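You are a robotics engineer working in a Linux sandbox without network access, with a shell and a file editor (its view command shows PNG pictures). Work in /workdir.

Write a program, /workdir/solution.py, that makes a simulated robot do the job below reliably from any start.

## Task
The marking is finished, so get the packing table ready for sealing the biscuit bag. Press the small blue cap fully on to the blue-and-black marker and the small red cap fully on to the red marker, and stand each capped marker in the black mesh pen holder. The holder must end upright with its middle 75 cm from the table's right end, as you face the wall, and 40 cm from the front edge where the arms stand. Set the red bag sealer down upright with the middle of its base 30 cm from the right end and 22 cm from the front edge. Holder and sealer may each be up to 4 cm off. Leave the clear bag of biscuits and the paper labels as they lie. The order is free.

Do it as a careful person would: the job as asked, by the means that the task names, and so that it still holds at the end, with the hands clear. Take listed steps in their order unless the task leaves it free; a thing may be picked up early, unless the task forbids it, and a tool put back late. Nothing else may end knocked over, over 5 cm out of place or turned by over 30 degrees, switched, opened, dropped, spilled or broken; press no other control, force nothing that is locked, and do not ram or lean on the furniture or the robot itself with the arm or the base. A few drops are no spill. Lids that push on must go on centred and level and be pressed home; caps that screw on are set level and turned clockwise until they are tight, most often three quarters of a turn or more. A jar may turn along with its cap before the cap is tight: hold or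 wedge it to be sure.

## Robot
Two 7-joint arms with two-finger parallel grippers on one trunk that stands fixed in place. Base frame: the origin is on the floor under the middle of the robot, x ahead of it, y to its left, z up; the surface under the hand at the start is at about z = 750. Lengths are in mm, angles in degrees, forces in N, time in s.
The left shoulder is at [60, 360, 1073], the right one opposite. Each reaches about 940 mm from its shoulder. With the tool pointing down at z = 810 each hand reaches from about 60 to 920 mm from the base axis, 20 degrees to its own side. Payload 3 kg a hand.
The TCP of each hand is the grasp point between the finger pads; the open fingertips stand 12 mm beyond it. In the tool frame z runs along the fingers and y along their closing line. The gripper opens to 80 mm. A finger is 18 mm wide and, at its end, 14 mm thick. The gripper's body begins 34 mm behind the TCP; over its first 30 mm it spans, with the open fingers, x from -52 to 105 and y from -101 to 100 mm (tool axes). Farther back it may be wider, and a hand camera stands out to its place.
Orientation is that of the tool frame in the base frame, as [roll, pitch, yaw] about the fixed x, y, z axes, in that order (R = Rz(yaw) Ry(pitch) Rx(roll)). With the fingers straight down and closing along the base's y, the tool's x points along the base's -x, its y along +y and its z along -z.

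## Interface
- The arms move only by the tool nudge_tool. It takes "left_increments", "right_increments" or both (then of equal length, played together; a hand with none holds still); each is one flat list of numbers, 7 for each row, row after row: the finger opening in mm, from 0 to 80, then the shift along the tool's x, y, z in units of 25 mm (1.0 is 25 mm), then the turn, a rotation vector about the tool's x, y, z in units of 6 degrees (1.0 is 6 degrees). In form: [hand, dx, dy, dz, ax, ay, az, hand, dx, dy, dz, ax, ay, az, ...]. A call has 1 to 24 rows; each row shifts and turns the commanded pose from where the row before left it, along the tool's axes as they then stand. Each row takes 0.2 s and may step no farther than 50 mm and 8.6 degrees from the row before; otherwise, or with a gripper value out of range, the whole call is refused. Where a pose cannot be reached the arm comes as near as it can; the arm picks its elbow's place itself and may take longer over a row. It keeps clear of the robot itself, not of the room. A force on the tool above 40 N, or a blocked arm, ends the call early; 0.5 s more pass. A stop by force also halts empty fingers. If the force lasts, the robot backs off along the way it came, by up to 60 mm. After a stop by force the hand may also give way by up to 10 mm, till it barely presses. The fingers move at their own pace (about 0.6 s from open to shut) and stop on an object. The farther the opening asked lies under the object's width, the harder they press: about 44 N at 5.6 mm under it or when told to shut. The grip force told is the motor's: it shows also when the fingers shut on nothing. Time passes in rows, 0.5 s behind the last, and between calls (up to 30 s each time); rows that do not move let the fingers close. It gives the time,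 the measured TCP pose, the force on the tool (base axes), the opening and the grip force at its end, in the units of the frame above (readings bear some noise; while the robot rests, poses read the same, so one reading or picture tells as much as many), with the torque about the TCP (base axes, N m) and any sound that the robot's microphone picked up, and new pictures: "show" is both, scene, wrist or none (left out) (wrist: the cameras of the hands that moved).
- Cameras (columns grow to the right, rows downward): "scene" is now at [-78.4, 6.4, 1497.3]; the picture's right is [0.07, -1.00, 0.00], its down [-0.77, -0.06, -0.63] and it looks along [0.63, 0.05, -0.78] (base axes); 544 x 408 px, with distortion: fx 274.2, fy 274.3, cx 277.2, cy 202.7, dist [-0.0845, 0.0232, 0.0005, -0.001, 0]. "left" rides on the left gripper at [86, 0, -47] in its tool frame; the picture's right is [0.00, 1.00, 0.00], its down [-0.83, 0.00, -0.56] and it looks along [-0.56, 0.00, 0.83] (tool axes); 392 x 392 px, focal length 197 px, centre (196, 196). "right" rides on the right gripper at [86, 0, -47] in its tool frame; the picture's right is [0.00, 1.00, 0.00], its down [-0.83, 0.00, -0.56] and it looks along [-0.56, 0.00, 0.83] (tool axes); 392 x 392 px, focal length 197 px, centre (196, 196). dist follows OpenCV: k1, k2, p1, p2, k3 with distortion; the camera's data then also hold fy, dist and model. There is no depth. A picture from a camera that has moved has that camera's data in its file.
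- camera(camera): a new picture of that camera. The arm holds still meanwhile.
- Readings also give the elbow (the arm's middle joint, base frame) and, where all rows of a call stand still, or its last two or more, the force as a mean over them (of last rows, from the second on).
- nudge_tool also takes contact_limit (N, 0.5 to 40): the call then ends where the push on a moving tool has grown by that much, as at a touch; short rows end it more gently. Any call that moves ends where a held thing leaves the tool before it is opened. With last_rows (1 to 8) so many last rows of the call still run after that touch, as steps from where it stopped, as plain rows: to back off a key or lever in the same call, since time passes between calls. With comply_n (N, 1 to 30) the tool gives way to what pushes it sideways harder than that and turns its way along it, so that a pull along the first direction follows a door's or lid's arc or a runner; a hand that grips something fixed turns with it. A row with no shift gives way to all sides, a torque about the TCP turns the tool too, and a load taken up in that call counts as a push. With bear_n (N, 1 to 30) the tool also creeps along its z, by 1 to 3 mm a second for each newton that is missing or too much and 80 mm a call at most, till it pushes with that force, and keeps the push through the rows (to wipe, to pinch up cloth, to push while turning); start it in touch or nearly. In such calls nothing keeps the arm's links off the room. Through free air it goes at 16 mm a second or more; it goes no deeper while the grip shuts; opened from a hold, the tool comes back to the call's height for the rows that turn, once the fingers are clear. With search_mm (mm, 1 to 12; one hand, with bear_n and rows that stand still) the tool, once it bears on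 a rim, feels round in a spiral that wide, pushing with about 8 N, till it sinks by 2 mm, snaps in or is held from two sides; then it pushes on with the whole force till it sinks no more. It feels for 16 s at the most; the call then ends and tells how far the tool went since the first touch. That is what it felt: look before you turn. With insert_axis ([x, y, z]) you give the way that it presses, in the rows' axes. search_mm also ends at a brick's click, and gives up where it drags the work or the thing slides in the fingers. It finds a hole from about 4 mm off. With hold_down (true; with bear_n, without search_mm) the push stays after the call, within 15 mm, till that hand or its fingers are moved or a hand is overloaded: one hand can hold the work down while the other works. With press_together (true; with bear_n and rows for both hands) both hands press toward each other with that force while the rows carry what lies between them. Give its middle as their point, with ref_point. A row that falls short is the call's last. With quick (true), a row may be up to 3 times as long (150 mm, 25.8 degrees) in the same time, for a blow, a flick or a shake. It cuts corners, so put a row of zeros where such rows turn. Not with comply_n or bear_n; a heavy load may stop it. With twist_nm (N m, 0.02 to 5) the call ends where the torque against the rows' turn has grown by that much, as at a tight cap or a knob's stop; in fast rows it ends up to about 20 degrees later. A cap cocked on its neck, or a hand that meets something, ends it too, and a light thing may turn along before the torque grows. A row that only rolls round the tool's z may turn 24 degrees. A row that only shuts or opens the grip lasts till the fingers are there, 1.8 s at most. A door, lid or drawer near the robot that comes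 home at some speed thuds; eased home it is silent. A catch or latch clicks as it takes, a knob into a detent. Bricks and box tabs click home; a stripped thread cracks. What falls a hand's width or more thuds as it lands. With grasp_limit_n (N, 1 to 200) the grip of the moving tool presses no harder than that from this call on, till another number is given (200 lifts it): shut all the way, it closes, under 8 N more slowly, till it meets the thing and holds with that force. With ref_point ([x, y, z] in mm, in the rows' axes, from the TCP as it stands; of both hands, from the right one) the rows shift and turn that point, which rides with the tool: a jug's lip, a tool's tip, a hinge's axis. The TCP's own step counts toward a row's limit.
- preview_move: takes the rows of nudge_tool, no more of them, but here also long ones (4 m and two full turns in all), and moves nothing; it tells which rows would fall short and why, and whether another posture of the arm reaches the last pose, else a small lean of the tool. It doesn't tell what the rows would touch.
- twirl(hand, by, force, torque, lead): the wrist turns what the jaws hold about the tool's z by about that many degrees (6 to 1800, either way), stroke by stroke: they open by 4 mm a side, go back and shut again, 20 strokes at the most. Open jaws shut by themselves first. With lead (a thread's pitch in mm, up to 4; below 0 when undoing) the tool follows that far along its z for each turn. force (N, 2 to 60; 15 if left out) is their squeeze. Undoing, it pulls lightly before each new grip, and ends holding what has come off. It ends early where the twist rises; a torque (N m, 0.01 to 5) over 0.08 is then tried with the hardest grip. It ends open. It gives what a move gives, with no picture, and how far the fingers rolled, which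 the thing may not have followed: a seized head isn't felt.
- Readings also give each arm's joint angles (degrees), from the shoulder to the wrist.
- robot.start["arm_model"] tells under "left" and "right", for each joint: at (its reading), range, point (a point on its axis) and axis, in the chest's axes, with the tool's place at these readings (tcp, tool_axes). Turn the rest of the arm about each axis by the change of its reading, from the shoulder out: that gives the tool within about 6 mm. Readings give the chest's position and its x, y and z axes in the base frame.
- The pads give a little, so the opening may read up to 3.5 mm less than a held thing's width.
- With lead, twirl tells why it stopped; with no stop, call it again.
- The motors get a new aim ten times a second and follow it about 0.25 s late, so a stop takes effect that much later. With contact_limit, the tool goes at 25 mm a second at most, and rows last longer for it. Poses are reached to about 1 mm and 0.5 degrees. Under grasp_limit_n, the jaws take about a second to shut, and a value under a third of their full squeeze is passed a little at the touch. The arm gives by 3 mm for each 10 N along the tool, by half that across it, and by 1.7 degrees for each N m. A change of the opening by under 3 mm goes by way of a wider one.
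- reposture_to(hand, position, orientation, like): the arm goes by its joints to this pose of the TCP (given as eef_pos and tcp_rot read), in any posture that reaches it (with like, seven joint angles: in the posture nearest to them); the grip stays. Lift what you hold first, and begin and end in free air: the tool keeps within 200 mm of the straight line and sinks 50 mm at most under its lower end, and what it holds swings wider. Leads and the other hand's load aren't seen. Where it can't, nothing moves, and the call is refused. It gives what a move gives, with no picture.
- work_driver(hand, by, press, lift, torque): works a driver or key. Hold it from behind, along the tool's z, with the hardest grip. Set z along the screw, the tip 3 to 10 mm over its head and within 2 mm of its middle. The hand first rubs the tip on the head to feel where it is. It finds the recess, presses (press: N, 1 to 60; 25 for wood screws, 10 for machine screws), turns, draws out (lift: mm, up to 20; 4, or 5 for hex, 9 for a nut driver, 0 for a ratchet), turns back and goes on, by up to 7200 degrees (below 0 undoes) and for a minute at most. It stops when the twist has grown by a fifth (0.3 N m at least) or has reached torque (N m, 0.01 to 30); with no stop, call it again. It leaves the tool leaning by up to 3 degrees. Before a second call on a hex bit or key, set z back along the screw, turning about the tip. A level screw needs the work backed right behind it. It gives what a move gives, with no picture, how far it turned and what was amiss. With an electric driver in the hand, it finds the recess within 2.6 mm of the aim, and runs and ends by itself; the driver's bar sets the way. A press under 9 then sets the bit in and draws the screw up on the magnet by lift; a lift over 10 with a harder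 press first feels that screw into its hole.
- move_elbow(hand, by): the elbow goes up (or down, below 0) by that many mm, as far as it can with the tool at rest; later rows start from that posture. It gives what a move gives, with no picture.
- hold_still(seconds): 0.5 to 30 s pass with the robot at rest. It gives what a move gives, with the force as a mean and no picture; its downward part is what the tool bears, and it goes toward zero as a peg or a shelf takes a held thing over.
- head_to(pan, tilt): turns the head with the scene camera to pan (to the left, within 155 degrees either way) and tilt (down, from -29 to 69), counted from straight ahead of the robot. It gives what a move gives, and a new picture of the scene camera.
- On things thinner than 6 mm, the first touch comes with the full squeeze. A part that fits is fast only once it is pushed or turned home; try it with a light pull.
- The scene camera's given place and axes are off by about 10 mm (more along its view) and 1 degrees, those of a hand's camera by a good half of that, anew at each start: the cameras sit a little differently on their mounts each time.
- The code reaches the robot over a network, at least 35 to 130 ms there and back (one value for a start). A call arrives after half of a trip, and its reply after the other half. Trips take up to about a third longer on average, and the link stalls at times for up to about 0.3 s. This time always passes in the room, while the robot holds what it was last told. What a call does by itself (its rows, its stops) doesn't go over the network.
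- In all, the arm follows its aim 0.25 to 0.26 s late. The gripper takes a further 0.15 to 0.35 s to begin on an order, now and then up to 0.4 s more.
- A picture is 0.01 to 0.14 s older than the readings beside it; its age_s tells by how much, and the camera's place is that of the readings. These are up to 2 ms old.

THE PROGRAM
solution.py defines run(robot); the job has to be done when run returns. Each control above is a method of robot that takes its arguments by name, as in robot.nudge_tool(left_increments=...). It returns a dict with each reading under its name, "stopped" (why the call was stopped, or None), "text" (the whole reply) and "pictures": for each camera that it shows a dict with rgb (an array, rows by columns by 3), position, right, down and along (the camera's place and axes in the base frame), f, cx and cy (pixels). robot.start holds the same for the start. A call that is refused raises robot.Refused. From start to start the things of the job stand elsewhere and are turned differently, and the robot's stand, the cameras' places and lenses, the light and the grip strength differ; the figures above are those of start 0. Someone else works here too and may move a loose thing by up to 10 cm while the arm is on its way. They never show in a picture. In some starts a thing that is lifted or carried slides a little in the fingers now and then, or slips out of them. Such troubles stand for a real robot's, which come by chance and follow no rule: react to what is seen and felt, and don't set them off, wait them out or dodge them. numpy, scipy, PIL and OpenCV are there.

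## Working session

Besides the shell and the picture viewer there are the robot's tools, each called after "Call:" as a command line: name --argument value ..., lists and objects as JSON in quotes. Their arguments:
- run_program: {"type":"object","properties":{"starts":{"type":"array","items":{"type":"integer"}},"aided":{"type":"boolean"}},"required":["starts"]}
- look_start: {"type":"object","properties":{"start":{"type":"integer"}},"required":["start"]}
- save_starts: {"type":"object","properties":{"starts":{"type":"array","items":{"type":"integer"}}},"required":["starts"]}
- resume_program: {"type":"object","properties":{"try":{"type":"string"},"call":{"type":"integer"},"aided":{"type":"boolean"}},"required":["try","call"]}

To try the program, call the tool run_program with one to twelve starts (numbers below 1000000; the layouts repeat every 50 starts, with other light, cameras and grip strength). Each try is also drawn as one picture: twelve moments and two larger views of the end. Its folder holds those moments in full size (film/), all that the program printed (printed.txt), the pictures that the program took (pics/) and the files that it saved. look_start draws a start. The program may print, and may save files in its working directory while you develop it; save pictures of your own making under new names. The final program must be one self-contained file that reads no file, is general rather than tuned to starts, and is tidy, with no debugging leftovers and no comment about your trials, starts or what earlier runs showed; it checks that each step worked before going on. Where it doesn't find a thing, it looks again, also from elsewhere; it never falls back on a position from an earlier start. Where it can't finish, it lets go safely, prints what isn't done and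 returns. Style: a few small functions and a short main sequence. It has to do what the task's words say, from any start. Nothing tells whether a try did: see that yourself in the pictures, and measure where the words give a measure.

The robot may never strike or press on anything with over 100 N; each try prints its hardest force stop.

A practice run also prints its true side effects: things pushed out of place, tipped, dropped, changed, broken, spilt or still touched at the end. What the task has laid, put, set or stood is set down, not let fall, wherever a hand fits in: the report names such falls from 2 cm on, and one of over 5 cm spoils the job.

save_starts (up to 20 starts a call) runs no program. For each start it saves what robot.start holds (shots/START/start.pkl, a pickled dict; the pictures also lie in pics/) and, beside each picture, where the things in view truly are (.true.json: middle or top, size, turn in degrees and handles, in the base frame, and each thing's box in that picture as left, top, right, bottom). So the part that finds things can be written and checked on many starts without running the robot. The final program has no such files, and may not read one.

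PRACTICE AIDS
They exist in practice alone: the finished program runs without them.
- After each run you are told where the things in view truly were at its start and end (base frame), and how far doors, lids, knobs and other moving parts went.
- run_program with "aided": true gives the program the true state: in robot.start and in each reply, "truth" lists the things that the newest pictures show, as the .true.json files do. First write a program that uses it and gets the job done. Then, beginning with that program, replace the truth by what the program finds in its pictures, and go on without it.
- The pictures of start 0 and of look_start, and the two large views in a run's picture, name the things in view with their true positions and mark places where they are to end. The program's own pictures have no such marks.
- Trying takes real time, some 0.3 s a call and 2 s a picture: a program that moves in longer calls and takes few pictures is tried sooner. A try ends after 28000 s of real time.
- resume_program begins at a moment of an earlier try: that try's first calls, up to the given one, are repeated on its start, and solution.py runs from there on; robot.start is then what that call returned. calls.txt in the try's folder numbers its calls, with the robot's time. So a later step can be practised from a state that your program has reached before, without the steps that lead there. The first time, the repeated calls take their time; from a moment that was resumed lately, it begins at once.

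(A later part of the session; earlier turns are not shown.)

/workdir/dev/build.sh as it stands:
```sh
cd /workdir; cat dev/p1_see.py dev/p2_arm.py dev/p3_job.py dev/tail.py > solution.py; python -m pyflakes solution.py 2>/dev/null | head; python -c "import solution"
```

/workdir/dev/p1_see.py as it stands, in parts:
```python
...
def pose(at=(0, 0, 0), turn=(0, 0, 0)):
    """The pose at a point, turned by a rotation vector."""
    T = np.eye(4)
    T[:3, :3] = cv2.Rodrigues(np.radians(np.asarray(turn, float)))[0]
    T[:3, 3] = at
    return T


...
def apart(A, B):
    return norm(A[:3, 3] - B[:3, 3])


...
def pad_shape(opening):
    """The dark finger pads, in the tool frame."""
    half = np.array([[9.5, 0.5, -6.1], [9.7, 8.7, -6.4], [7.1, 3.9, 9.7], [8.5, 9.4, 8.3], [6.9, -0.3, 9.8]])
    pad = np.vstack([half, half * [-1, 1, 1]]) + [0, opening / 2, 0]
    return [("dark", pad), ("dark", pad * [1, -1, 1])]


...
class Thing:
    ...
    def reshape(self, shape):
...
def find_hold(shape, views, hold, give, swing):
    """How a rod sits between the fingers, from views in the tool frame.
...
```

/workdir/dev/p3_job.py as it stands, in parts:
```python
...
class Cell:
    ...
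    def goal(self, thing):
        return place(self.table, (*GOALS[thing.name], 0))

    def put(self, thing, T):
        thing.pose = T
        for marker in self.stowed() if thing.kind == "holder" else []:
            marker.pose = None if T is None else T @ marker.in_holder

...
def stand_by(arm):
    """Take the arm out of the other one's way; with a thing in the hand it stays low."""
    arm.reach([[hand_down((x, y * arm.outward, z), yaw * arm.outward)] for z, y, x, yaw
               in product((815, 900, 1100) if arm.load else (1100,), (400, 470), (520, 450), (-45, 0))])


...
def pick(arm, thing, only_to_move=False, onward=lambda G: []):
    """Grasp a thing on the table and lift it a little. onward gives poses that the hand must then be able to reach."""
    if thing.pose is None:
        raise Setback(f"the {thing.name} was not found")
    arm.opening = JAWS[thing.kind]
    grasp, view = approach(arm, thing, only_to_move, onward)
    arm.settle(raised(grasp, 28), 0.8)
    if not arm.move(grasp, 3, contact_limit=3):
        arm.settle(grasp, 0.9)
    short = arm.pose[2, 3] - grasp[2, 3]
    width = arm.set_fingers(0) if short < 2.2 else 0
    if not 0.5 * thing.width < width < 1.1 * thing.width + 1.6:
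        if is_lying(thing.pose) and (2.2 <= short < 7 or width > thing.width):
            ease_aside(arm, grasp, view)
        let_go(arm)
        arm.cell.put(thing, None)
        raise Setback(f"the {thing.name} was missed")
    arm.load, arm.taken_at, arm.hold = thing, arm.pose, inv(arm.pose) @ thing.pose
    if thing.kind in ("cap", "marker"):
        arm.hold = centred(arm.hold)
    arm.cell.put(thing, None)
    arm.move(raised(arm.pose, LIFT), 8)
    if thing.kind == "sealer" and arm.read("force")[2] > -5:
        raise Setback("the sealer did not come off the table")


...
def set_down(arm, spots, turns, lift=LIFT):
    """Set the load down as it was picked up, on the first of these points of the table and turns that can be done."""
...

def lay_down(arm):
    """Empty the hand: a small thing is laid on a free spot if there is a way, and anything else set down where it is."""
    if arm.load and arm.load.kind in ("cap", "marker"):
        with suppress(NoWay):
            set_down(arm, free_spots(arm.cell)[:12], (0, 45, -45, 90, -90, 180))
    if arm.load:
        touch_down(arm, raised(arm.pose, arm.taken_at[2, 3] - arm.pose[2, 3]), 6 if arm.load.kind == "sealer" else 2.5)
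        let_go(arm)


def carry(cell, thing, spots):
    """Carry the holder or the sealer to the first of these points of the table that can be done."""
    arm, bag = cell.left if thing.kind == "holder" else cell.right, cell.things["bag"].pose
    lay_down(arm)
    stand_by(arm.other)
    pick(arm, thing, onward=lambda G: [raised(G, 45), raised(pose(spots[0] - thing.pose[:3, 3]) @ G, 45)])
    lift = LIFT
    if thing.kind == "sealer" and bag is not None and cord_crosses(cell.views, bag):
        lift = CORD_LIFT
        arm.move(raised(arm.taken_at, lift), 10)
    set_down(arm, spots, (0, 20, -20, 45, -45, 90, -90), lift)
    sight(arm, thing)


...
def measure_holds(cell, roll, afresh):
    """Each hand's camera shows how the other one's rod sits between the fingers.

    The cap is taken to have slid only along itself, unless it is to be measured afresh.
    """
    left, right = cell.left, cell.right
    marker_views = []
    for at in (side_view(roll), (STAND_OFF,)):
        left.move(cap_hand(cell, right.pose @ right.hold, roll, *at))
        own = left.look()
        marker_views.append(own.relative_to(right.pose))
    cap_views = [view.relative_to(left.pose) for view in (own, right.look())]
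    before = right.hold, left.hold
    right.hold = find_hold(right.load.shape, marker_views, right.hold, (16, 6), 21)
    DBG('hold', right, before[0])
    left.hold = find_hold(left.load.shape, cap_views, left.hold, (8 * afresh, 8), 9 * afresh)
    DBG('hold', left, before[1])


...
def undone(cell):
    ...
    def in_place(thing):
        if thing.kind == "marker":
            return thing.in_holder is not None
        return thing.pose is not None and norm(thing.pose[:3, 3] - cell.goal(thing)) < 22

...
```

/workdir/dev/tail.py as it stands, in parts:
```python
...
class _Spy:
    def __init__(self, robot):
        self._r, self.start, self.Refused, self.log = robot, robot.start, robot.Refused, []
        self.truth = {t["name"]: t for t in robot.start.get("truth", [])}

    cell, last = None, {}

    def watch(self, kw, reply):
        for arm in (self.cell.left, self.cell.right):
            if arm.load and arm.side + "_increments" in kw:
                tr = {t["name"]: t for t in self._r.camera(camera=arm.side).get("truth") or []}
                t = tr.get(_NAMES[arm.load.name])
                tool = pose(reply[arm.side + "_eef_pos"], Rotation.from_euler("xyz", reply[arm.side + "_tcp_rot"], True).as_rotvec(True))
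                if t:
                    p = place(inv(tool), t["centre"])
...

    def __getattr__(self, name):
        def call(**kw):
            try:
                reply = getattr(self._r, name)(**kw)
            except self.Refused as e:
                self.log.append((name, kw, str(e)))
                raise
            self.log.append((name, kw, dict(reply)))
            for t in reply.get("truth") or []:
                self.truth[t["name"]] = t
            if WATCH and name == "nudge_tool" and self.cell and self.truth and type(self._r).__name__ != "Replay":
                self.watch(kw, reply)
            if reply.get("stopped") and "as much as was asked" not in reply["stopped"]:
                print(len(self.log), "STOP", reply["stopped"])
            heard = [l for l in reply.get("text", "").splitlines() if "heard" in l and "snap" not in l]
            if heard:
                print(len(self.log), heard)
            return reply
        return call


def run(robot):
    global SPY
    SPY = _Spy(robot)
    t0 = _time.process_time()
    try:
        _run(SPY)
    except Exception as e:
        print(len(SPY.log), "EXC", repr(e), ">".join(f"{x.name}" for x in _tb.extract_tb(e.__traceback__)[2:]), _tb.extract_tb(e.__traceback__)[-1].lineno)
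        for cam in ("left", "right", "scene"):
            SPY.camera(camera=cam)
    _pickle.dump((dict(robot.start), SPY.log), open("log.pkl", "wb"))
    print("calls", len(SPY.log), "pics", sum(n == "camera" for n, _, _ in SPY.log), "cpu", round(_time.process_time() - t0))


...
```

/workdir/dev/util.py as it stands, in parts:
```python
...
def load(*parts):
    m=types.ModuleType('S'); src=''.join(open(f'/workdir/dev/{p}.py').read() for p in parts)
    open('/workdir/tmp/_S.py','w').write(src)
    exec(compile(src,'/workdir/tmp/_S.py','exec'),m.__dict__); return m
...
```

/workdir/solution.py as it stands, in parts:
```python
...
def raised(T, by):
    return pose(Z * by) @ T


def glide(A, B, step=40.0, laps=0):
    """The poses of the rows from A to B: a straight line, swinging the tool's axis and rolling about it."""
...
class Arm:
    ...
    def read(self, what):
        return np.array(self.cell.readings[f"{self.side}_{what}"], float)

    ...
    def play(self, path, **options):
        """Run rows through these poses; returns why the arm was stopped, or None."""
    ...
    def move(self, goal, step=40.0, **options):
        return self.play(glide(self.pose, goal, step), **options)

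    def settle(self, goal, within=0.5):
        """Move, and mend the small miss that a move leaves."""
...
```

```bash
cd /workdir/dev; cat > ed.py <<'EOF'
class Ed:
    def __init__(e,f): e.f=f; e.s=open('/workdir/dev/'+f).read()
    def rep(e,a,b):
        assert e.s.count(a)==1,(e.s.count(a),a)
        e.s=e.s.replace(a,b); return e
    def between(e,a,b,new):
        i=e.s.index(a); j=e.s.index(b,i) if b else len(e.s); e.s=e.s[:i]+new+e.s[j:]; return e
    def save(e): open('/workdir/dev/'+e.f,'w').write(e.s)
EOF
python - <<'EOF'
from ed import *
Ed('p1_see.py').rep("+ [0, opening / 2, 0]","+ [0.7, opening / 2, 0]").save()
e=Ed('p3_job.py')
e.rep('''    left.hold = find_hold(left.load.shape, cap_views, left.hold, (8 * afresh, 8), 9 * afresh)
''','''    seen = find_hold(left.load.shape, cap_views, left.hold, (8, 10), 12 if afresh else 0)
    if not afresh:
        seen[0, 3] = (seen[0, 3] + left.hold[0, 3]) / 2
    left.hold = seen
''')
e.rep("The cap is taken to have slid only along itself, unless it is to be measured afresh.","The cap shows less well, so how it was picked up still counts, unless it is to be measured afresh.")
e.rep('''    if not arm.move(grasp, 3, contact_limit=3):
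        arm.settle(grasp, 0.9)
''','''    near = raised(grasp, 6)
    if not arm.play(glide(arm.pose, near, 3) + glide(near, grasp, 1), contact_limit=3) and apart(arm.pose, grasp) > 1:
        arm.move(grasp, 0.7, contact_limit=3)
''')
e.rep('''        arm.move(raised(arm.taken_at, lift), 10)
    set_down(arm, spots,''','''        arm.move(raised(arm.taken_at, lift), 10)
    set_down(arm, spots + swing,''')
e.rep('''    lay_down(arm)
    stand_by(arm.other)
    pick(arm, thing, onward''','''    swing = thing.pose[:3, 0] * (10 if thing.kind == "sealer" else 0)  # the sealer swings back as it hangs
    lay_down(arm)
    stand_by(arm.other)
    pick(arm, thing, onward''')
e.rep("cell.goal(thing)) < 22","cell.goal(thing)) < 24")
e.save()
e=Ed('tail.py')
e.rep('''        def call(**kw):
            try:
''','''        def call(**kw):
            if name == "nudge_tool" and self.faults:
                self.inject(kw)
            try:
''')
e.rep('''    def __getattr__(self, name):''','''    def inject(self, kw):
        """a test of the recoveries: open the fingers on the way"""
        import inspect
        what, where, share = self.faults[0]
        stack = ">".join(f.function for f in inspect.stack()[::-1])
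        for arm in (self.cell.left, self.cell.right):
            key = arm.side + "_increments"
            if arm.load and arm.load.name == what and where in stack and key in kw:
                rows = np.reshape(kw[key], (-1, 7))[:15]
                k = int(share * len(rows))
                rows = np.vstack([rows[:k], np.zeros((4, 7)), np.zeros((5, 7))])
                rows[k:k + 4, 0] = arm.load.width + 9
                kw[key] = rows.ravel().tolist()
                print(len(self.log) + 1, "FAULT", self.faults.pop(0))

    def __getattr__(self, name):''')
e.rep('''    cell, last = None, {}
''','''    cell, last, faults, shifts = None, {}, [], []
''')
e.rep('''    t0 = _time.process_time()
''','''    t0 = _time.process_time()
    plan = FAULTS.get(round(robot.start["left_eef_pos"][0] + 1000 * round(robot.start["right_eef_pos"][1])), [])
    SPY.faults, SPY.shifts = [f for f in plan if isinstance(f[1], str)], [f for f in plan if not isinstance(f[1], str)]
''')
e.s+='''

_do = do


def do(cell, thing):
    for name, by in list(SPY.shifts):
        if name.split()[0] == thing.name.split()[0]:
            SPY.shifts.remove((name, by))
            cell.put(cell.things[name], pose((*by, 0)) @ cell.things[name].pose)
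            print(len(SPY.log), "SHIFT", name, by)
    return _do(cell, thing)


FAULTS = {}
'''
e.save()
EOF
cat > faults.py <<'EOF'
"""python faults.py "{22:[('blue marker','stand_by',1)], ...}" : build solution.py with test faults"""
import sys,pickle,os
F={}
for s,plan in eval(sys.argv[1]).items():
    d=pickle.load(open(f'/workdir/shots/{s}/start.pkl','rb')); F[round(d["left_eef_pos"][0]+1000*round(d["right_eef_pos"][1]))]=plan
os.system('sh /workdir/dev/build.sh'); open('/workdir/solution.py','a').write(f'FAULTS = {F}\n')
EOF
python faults.py "{22:[('blue marker','stand_by',1),('red marker','meet',.9)],23:[('blue cap','meet',.3),('red cap','meet',1)],24:[('blue marker','stand_marker>reach',.2),('red marker','stand_marker>reach',.5)],25:[('holder',(60,-70)),('blue marker',(80,50)),('blue cap',(-60,70)),('red marker',(0,95)),('red cap',(90,0)),('sealer',(-70,-70)),('holder','set_down',.5)]}"
```

```text
(no output)
```

Call:
run_program --starts '[22,23,24,25]' --aided true

```text
start 22: the program ran to its end; ended at 1637 s after 777 calls; force stops 0; side effects: pen holder tipped; label was pushed out of place; picture: runs/020_start22/film.png
truly, at the start (base frame, mm): mesh pen holder middle [680.0, 300.0, 796.0], turned 39.0 degrees; packing table top [690.0, 50.0, 750.0], turned -90.0 degrees; blue marker pen middle [405.0, 130.0, 755.0], turned -90.0 degrees; red marker pen middle [535.0, -200.0, 755.0], turned -90.0 degrees; bag sealer middle [776.0, -225.0, 789.0], turned -45.0 degrees; sealer arm middle [726.0, -175.0, 920.0], turned to 0.1 degrees (shut 0.0, open 70.0); red marker cap middle [570.0, -150.0, 763.0], turned -90.0 degrees; pillow biscuit middle [544.0, -56.0, 755.0], turned -102.0 degrees; chocolate tart middle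 [560.0, -32.0, 766.0], turned -33.0 degrees; pillow biscuit middle [534.0, -6.0, 765.0], turned 32.0 degrees; pillow biscuit middle [534.0, -17.0, 755.0], turned -3.0 degrees; pillow biscuit middle [554.0, -10.0, 755.0], turned 20.0 degrees; pillow biscuit middle [532.0, 0.0, 755.0], turned 27.0 degrees; pillow biscuit middle [584.0, -20.0, 755.0], turned -60.0 degrees; pillow biscuit middle [540.0, 16.0, 767.0], turned 23.0 degrees; pillow biscuit middle [572.0, -5.0, 755.0], turned -2.0 degrees
truly, at the end (base frame, mm): mesh pen holder middle [528.0, 338.0, 789.0], turned 99.0 degrees; packing table top [690.0, 50.0, 750.0], turned -90.0 degrees; blue marker pen middle [650.0, 170.0, 755.0], turned -4.0 degrees; red marker pen middle [558.0, -221.0, 755.0], turned -88.0 degrees; bag sealer middle [576.0, -317.0, 791.0], turned 0.0 degrees; sealer arm middle [504.0, -318.0, 920.0], turned to -0.0 degrees (shut 0.0, open 70.0); red marker cap middle [502.0, -223.0, 755.0], turned 92.0 degrees; sticky label middle [447.0, 303.0, 752.0], turned -100.0 degrees; backing paper middle [447.0, 303.0, 750.0], turned -100.0 degrees; pillow biscuit middle [540.0, 16.0, 767.0], turned 23.0 degrees; pillow biscuit middle [544.0, -56.0, 755.0], turned -102.0 degrees; pillow biscuit middle [509.0, 21.0, 755.0], turned -69.0 degrees; chocolate tart middle [560.0, -32.0, 766.0], turned -33.0 degrees; pillow biscuit middle [527.0, 15.0, 755.0], turned 16.0 degrees; pillow biscuit middle [534.0, -6.0, 765.0], turned 32.0 degrees; chocolate tart middle [554.0, 18.0, 756.0], turned -72.0 degrees
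truly, parts that move: sealer arm turns from 0 (shut) to 70 (open) degrees: 0.1 at the start, 0 to 0.1 on the way, -0 at the end; sealer timer dial turns from 0 (shut) to 270 (open) degrees: 77.1 at the start, 77.1 to 77.1 on the way, 77.1 at the end
42 FAULT ('blue marker', 'stand_by', 1)
42 SLID ('right', 'blue marker') [2.  0.  7.4] -> [ 3.6  1.  59.7] w 0.0 z 815 down [-0. -0.  1.] 90
42 SETBACK the blue marker slipped out of the fingers do>do>cap_marker>fetch>stand_by>reach>play
57 SLID ('right', 'blue marker') [ 3.6  1.  59.7] -> [1.1 0.4 8. ] w 8.6 z 785 down [-0.  0.  1.] 90
85 hold blue marker d [-13.1   1.9] 12.7 0.51 50 err [-13.   -0.6  -0. ]
100 SETBACK the blue marker did not go into the holder do>do>stand_marker
126 SLID ('left', 'blue marker') [ 0.9  0.  59.3] -> [45.  -0.1 40. ] w 9.3 z 787 down [-0.5  0.   0.8] 90
129 SETBACK the holder is not where it was do>do>stand_marker>sight
130 SLID ('left', 'blue marker') [45.  -0.1 40. ] -> [50.1 -0.3 32.3] w 9.0 z 788 down [-0.5  0.   0.8] 98
157 SETBACK the holder is not where it was do>do>carry>pick>approach>sight
177 SETBACK the holder was missed do>do>carry>pick
200 SETBACK the holder is not where it was do>do>carry>pick>approach>sight
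212 SETBACK the holder is not where it was do>do>carry>pick>approach>sight
241 SETBACK the holder was missed do>do>carry>pick
258 SLID ('left', 'blue marker') [50.1 -0.3 32.3] -> [39.5 -0.2 45.1] w 9.3 z 786 down [-0.7 -0.   0.7] 91
261 SETBACK the holder is not where it was do>do>stand_marker>sight
296 SLID ('left', 'blue marker') [39.5 -0.2 45.1] -> [46.4  0.8 40.4] w 8.9 z 788 down [-0.5 -0.   0.9] 90
300 SETBACK the holder is not where it was do>do>stand_marker>sight
329 SETBACK the holder is not where it was do>do>stand_marker>sight
378 FAULT ('red marker', 'meet', 0.9)
378 SLID ('right', 'red marker') [0.8 0.  7.3] -> [37.4 -6.1 70.8] w 0.0 z 834 down [ 0.6 -0.1  0.8] 90
378 SETBACK the red marker slipped out of the fingers do>do>cap_marker>meet>reach>play
414 SLID ('right', 'red marker') [37.4 -6.1 70.8] -> [ 1.3 -0.1  7.2] w 8.3 z 783 down [0. 0. 1.] 90
446 SETBACK the holder is not where it was do>do>stand_marker>sight
483 SLID ('left', 'red marker') [ 1.7  0.  60.4] -> [46.3  0.1 41. ] w 9.2 z 786 down [-0.5  0.   0.8] 90
486 SETBACK the holder is not where it was do>do>stand_marker>sight
526 SETBACK the holder is not where it was do>do>stand_marker>sight
564 SETBACK the holder is not where it was do>do>stand_marker>sight
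603 SETBACK the holder is not where it was do>do>stand_marker>sight
Not done: holder, blue marker, red marker.
calls 667 pics 200 cpu 543

start 23: the program ran to its end; ended at 1091 s after 919 calls; force stops 0; side effects: red marker is still touched; red marker/cap is still touched; picture: runs/020_start23/film.png
truly, at the start (base frame, mm): mesh pen holder middle [693.0, 219.0, 796.0], turned 114.0 degrees; packing table top [690.0, 50.0, 750.0], turned -90.0 degrees; blue marker pen middle [405.0, 130.0, 755.0], turned -90.0 degrees; red marker pen middle [535.0, -200.0, 755.0], turned -90.0 degrees; bag sealer middle [703.0, -344.0, 789.0], turned -97.0 degrees; sealer arm middle [712.0, -274.0, 919.0], turned to 0.1 degrees (shut 0.0, open 70.0); red marker cap middle [570.0, -150.0, 763.0], turned -90.0 degrees; sticky label middle [570.0, 237.0, 752.0], turned -59.0 degrees; blue marker cap middle [600.0, 150.0, 763.0], turned -90.0 degrees; pillow biscuit middle [544.0, -56.0, 755.0], turned -102.0 degrees; chocolate tart middle [560.0, -32.0, 766.0], turned -33.0 degrees; pillow biscuit middle [534.0, -6.0, 765.0], turned 32.0 degrees; pillow biscuit middle [534.0, -17.0, 755.0], turned -3.0 degrees; pillow biscuit middle [554.0, -10.0, 755.0], turned 20.0 degrees; pillow biscuit middle [584.0, -20.0, 755.0], turned -60.0 degrees; pillow biscuit middle [540.0, 16.0, 767.0], turned 23.0 degrees
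truly, at the end (base frame, mm): mesh pen holder middle [750.0, 132.0, 796.0], turned 114.0 degrees; packing table top [690.0, 50.0, 750.0], turned -90.0 degrees; blue marker pen middle [654.0, -114.0, 755.0], turned 91.0 degrees; red marker pen middle [520.0, -401.0, 807.0], turned -45.0 degrees; bag sealer middle [703.0, -344.0, 789.0], turned -97.0 degrees; red marker cap middle [563.0, -224.0, 797.0], turned 69.0 degrees; sealer switch pin middle [691.0, -437.0, 809.0], slid to -0.0 (shut 0.0, open 5.0); pillow biscuit middle [545.0, -55.0, 755.0], turned -99.0 degrees; pillow biscuit middle [567.0, -53.0, 757.0], turned -5.0 degrees; sealer timer dial middle [687.0, -471.0, 780.0], turned to 77.1 degrees (shut 0.0, open 270.0); sealer arm middle [712.0, -274.0, 919.0], turned to 0.1 degrees (shut 0.0, open 70.0); chocolate tart middle [557.0, -31.0, 762.0], turned -30.0 degrees; pillow biscuit middle [530.0, -33.0, 755.0], turned -42.0 degrees; pillow biscuit middle [584.0, -21.0, 755.0], turned -75.0 degrees; pillow biscuit middle [534.0, -6.0, 765.0], turned 31.0 degrees; biscuit bag middle [608.0, 1.0, 755.0]
truly, parts that move: sealer arm turns from 0 (shut) to 70 (open) degrees: 0.1 at the start, 0.1 to 0.1 on the way, 0.1 at the end; sealer timer dial turns from 0 (shut) to 270 (open) degrees: 77.1 at the start, 77.1 to 77.1 on the way, 77.1 at the end; sealer switch pin slides from 0 (shut) to 5 (open) mm: -0 at the start, -0 to -0 on the way, -0 at the end
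  -0.7 -1.1]
160 SETBACK the blue cap did not go on do>do>cap_marker
204 SLID ('left', 'blue cap') [-1.3  0.4 10.2] -> [ 0.2 -0.5  5.5] w 8.9 z 784 down [0. 0. 1.] 90
235 SETBACK the blue cap cannot be reached do>do>cap_marker>fetch
298 SLID ('left', 'blue cap') [ 0.2 -0.5  5.5] -> [1.1 0.4 7.6] w 8.5 z 785 down [0. 0. 1.] 90
302 SETBACK the blue cap cannot be reached do>do>cap_marker>fetch
372 SETBACK the blue cap cannot be reached do>do>cap_marker>fetch
439 SETBACK the blue cap cannot be reached do>do>cap_marker>fetch
476 FAULT ('red cap', 'meet', 1)
476 SLID ('left', 'red cap') [-0.1  0.   4.8] -> [-67.2 184.6  62.8] w 0.0 z 930 down [0.  0.7 0.7] 91
476 ['heard: thud']
476 SETBACK the red cap slipped out of the fingers do>do>cap_marker>meet>reach>play
505 SLID ('left', 'red cap') [-67.2 184.6  62.8] -> [ 1.3 -0.5  7.7] w 8.7 z 786 down [0. 0. 1.] 90
510 SETBACK the left arm fell short do>do>cap_marker>fetch>make_handy>set_down>reach>settle
515 SETBACK the left arm fell short lay_down>set_down>reach>settle
520 SETBACK the left arm fell short lay_down>set_down>reach>settle
525 SETBACK the left arm fell short lay_down>set_down>reach>settle
530 SETBACK the left arm fell short lay_down>set_down>reach>settle
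535 SETBACK the left arm fell short lay_down>set_down>reach>settle
540 SETBACK the left arm fell short lay_down>set_down>reach>settle
545 SETBACK the left arm fell short lay_down>set_down>reach>settle
550 SETBACK the left arm fell short lay_down>set_down>reach>settle
555 SETBACK the left arm fell short lay_down>set_down>reach>settle
560 SETBACK the left arm fell short lay_down>set_down>reach>settle
565 SETBACK the left arm fell short lay_down>set_down>reach>settle
570 SETBACK the left arm fell short lay_down>set_down>reach>settle
575 SETBACK the left arm fell short lay_down>set_down>reach>settle
580 SETBACK the left arm fell short lay_down>set_down>reach>settle
585 SETBACK the left arm fell short lay_down>set_down>reach>settle
590 SETBACK the left arm fell short lay_down>set_down>reach>settle
595 SETBACK the left arm fell short lay_down>set_down>reach>settle
600 SETBACK the left arm fell short lay_down>set_down>reach>settle
605 SETBACK the left arm fell short lay_down>set_down>reach>settle
610 SETBACK the left arm fell short lay_down>set_down>reach>settle
615 SETBACK the left arm fell short lay_down>set_down>reach>settle
620 SETBACK the left arm fell short lay_down>set_down>reach>settle
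Not done: blue marker, red marker, sealer.
calls 620 pics 67 cpu 90

start 24: the program ran to its end; ended at 720 s after 408 calls; force stops 0; side effects: none; picture: runs/020_start24/film.png
truly, at the start (base frame, mm): mesh pen holder middle [641.0, 243.0, 796.0], turned 148.0 degrees; packing table top [640.0, 100.0, 750.0], turned -90.0 degrees; blue marker pen middle [355.0, 180.0, 755.0], turned -90.0 degrees; red marker pen middle [485.0, -150.0, 755.0], turned -90.0 degrees; bag sealer middle [727.0, -267.0, 789.0], turned -70.0 degrees; sealer arm middle [702.0, -201.0, 920.0], turned to 0.0 degrees (shut 0.0, open 70.0); red marker cap middle [520.0, -100.0, 763.0], turned -90.0 degrees; pillow biscuit middle [494.0, -6.0, 755.0], turned -102.0 degrees; chocolate tart middle [510.0, 18.0, 766.0], turned -33.0 degrees; pillow biscuit middle [499.0, 14.0, 755.0], turned -68.0 degrees; blue marker cap middle [550.0, 200.0, 763.0], turned -90.0 degrees; pillow biscuit middle [534.0, 30.0, 755.0], turned -60.0 degrees; pillow biscuit middle [484.0, 44.0, 765.0], turned 32.0 degrees; pillow biscuit middle [484.0, 33.0, 755.0], turned -3.0 degrees; pillow biscuit middle [504.0, 40.0, 755.0], turned 20.0 degrees; pillow biscuit middle [522.0, 45.0, 755.0], turned -2.0 degrees
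truly, at the end (base frame, mm): mesh pen holder middle [700.0, 178.0, 796.0], turned 148.0 degrees; packing table top [640.0, 100.0, 750.0], turned -90.0 degrees; blue marker pen middle [603.0, -63.0, 755.0], turned -173.0 degrees; red marker pen middle [662.0, 169.0, 822.0], turned 99.0 degrees; bag sealer middle [523.0, -279.0, 789.0], turned -70.0 degrees; sealer arm middle [499.0, -214.0, 920.0], turned to 0.1 degrees (shut 0.0, open 70.0); sticky label middle [522.0, 287.0, 752.0], turned -61.0 degrees; sealer timer dial middle [568.0, -400.0, 780.0], turned to 77.1 degrees (shut 0.0, open 270.0); pillow biscuit middle [494.0, 66.0, 767.0], turned 22.0 degrees; pillow biscuit middle [463.0, 72.0, 755.0], turned -74.0 degrees; chocolate tart middle [507.0, 68.0, 756.0], turned -73.0 degrees; pillow biscuit middle [480.0, 66.0, 755.0], turned 14.0 degrees; pillow biscuit middle [487.0, 45.0, 765.0], turned 30.0 degrees; pillow biscuit middle [485.0, 51.0, 755.0], turned 25.0 degrees; pillow biscuit middle [540.0, 53.0, 755.0], turned -54.0 degrees; pillow biscuit middle [525.0, 45.0, 755.0], turned -4.0 degrees
truly, parts that move: sealer arm turns from 0 (shut) to 70 (open) degrees: 0 at the start, 0 to 0.1 on the way, 0.1 at the end; sealer timer dial turns from 0 (shut) to 270 (open) degrees: 77.1 at the start, 77.1 to 77.1 on the way, 77.1 at the end
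59 FAULT ('blue marker', 'stand_marker>reach', 0.2)
59 SLID ('left', 'blue marker') [ 0.2  0.  59.6] -> [  6.8 138.6 125.2] w 0.0 z 942 down [-0.   0.7  0.7] 90
59 ['heard: thud, thud']
59 SETBACK the blue marker slipped out of the fingers do>do>stand_marker>reach>play
77 SLID ('left', 'blue marker') [  6.8 138.6 125.2] -> [45.2  0.4 39.7] w 9.0 z 786 down [-0.5  0.   0.8] 90
81 SETBACK the holder is not where it was do>do>stand_marker>sight
109 SETBACK the holder is not where it was do>do>stand_marker>sight
137 SETBACK the holder is not where it was do>do>stand_marker>sight
167 SETBACK the holder is not where it was do>do>stand_marker>sight
195 SETBACK the holder is not where it was do>do>stand_marker>sight
249 FAULT ('red marker', 'stand_marker>reach', 0.5)
249 SLID ('left', 'red marker') [ 0.7  0.  59.5] -> [ 83.4  59.8 224.7] w 0.1 z 986 down [0.1 0.5 0.9] 90
249 ['heard: thud, thud']
249 SETBACK the red marker slipped out of the fingers do>do>stand_marker>reach>play
266 SLID ('left', 'red marker') [ 83.4  59.8 224.7] -> [41.9  0.2 37.4] w 9.6 z 786 down [-0.5 -0.   0.8] 90
270 SETBACK the holder is not where it was do>do>stand_marker>sight
293 SLID ('left', 'red marker') [41.9  0.2 37.4] -> [34.4 -0.3 44.4] w 9.5 z 787 down [-0.7  0.   0.7] 90
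Not done: blue marker.
calls 325 pics 69 cpu 61

start 25: the program ran to its end; ended at 331 s after 149 calls; force stops 0; side effects: none; picture: runs/020_start25/film.png
truly, at the start (base frame, mm): mesh pen holder middle [602.0, 327.0, 796.0], turned -33.0 degrees; packing table top [640.0, 50.0, 750.0], turned -90.0 degrees; blue marker pen middle [355.0, 130.0, 755.0], turned -90.0 degrees; red marker pen middle [485.0, -200.0, 755.0], turned -90.0 degrees; bag sealer middle [670.0, -323.0, 789.0], turned -92.0 degrees; sealer arm middle [672.0, -253.0, 920.0], turned to -0.0 degrees (shut 0.0, open 70.0); sticky label middle [520.0, 237.0, 752.0], turned -59.0 degrees; backing paper middle [520.0, 237.0, 750.0], turned -59.0 degrees; blue marker cap middle [550.0, 150.0, 763.0], turned -90.0 degrees; red marker cap middle [520.0, -150.0, 763.0], turned -90.0 degrees; pillow biscuit middle [490.0, 16.0, 767.0], turned 23.0 degrees; chocolate tart middle [504.0, 18.0, 756.0], turned -72.0 degrees; pillow biscuit middle [459.0, 21.0, 755.0], turned -69.0 degrees; pillow biscuit middle [477.0, 15.0, 755.0], turned 16.0 degrees; pillow biscuit middle [537.0, 4.0, 755.0], turned -52.0 degrees; pillow biscuit middle [484.0, -6.0, 765.0], turned 32.0 degrees
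truly, at the end (base frame, mm): mesh pen holder middle [602.0, 327.0, 796.0], turned -33.0 degrees; packing table top [640.0, 50.0, 750.0], turned -90.0 degrees; blue marker pen middle [355.0, 130.0, 755.0], turned -90.0 degrees; red marker pen middle [485.0, -200.0, 755.0], turned -90.0 degrees; bag sealer middle [670.0, -323.0, 789.0], turned -92.0 degrees; sealer arm middle [672.0, -253.0, 920.0], turned to -0.0 degrees (shut 0.0, open 70.0); red marker cap middle [520.0, -150.0, 763.0], turned -90.0 degrees; blue marker cap middle [550.0, 150.0, 763.0], turned -90.0 degrees; sticky label middle [520.0, 237.0, 752.0], turned -59.0 degrees; backing paper middle [520.0, 237.0, 750.0], turned -59.0 degrees; pillow biscuit middle [494.0, -56.0, 755.0], turned -102.0 degrees; chocolate tart middle [510.0, -32.0, 766.0], turned -33.0 degrees; pillow biscuit middle [490.0, 16.0, 767.0], turned 23.0 degrees; pillow biscuit middle [459.0, 21.0, 755.0], turned -69.0 degrees; pillow biscuit middle [477.0, 15.0, 755.0], turned 16.0 degrees; chocolate tart middle [504.0, 18.0, 756.0], turned -72.0 degrees
truly, parts that move: sealer arm turns from 0 (shut) to 70 (open) degrees: -0 at the start, -0 to -0 on the way, -0 at the end; sealer timer dial turns from 0 (shut) to 270 (open) degrees: 77.1 at the start, 77.1 to 77.1 on the way, 77.1 at the end
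20 SHIFT holder (60, -70)
21 SETBACK no clear way for the left arm do>do>carry>pick>approach>reach>plan
42 SETBACK no clear way for the left arm do>do>carry>pick>approach>reach>plan
63 SETBACK no clear way for the left arm do>do>carry>pick>approach>reach>plan
84 SETBACK no clear way for the left arm do>do>carry>pick>approach>reach>plan
105 SETBACK no clear way for the left arm do>do>carry>pick>approach>reach>plan
126 SETBACK no clear way for the left arm do>do>carry>pick>approach>reach>plan
146 EXC ValueError('matmul: Input operand 1 does not have enough dimensions (has 0, gufunc core with signature (n?,k),(k,m?)->(n?,m?) requires 1)') do 1325
calls 149 pics 73 cpu 150
```

```bash
cd /workdir; wc -l dev/p1_see.py dev/p2_arm.py dev/p3_job.py dev/tail.py; ls runs | tail -30
```

```text
  465 dev/p1_see.py
  235 dev/p2_arm.py
  511 dev/p3_job.py
  119 dev/tail.py
 1330 total
015_start2
015_start3
015_start4
015_start5
015_start6
015_start7
015_start8
016_start8
017_start2
017_start3
017_start5
017_start8
018_start10
018_start11
018_start12
018_start13
018_start14
018_start16
018_start18
018_start9
019_start14
019_start16
019_start19
019_start20
019_start21
019_start38
020_start22
020_start23
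020_start24
020_start25
```

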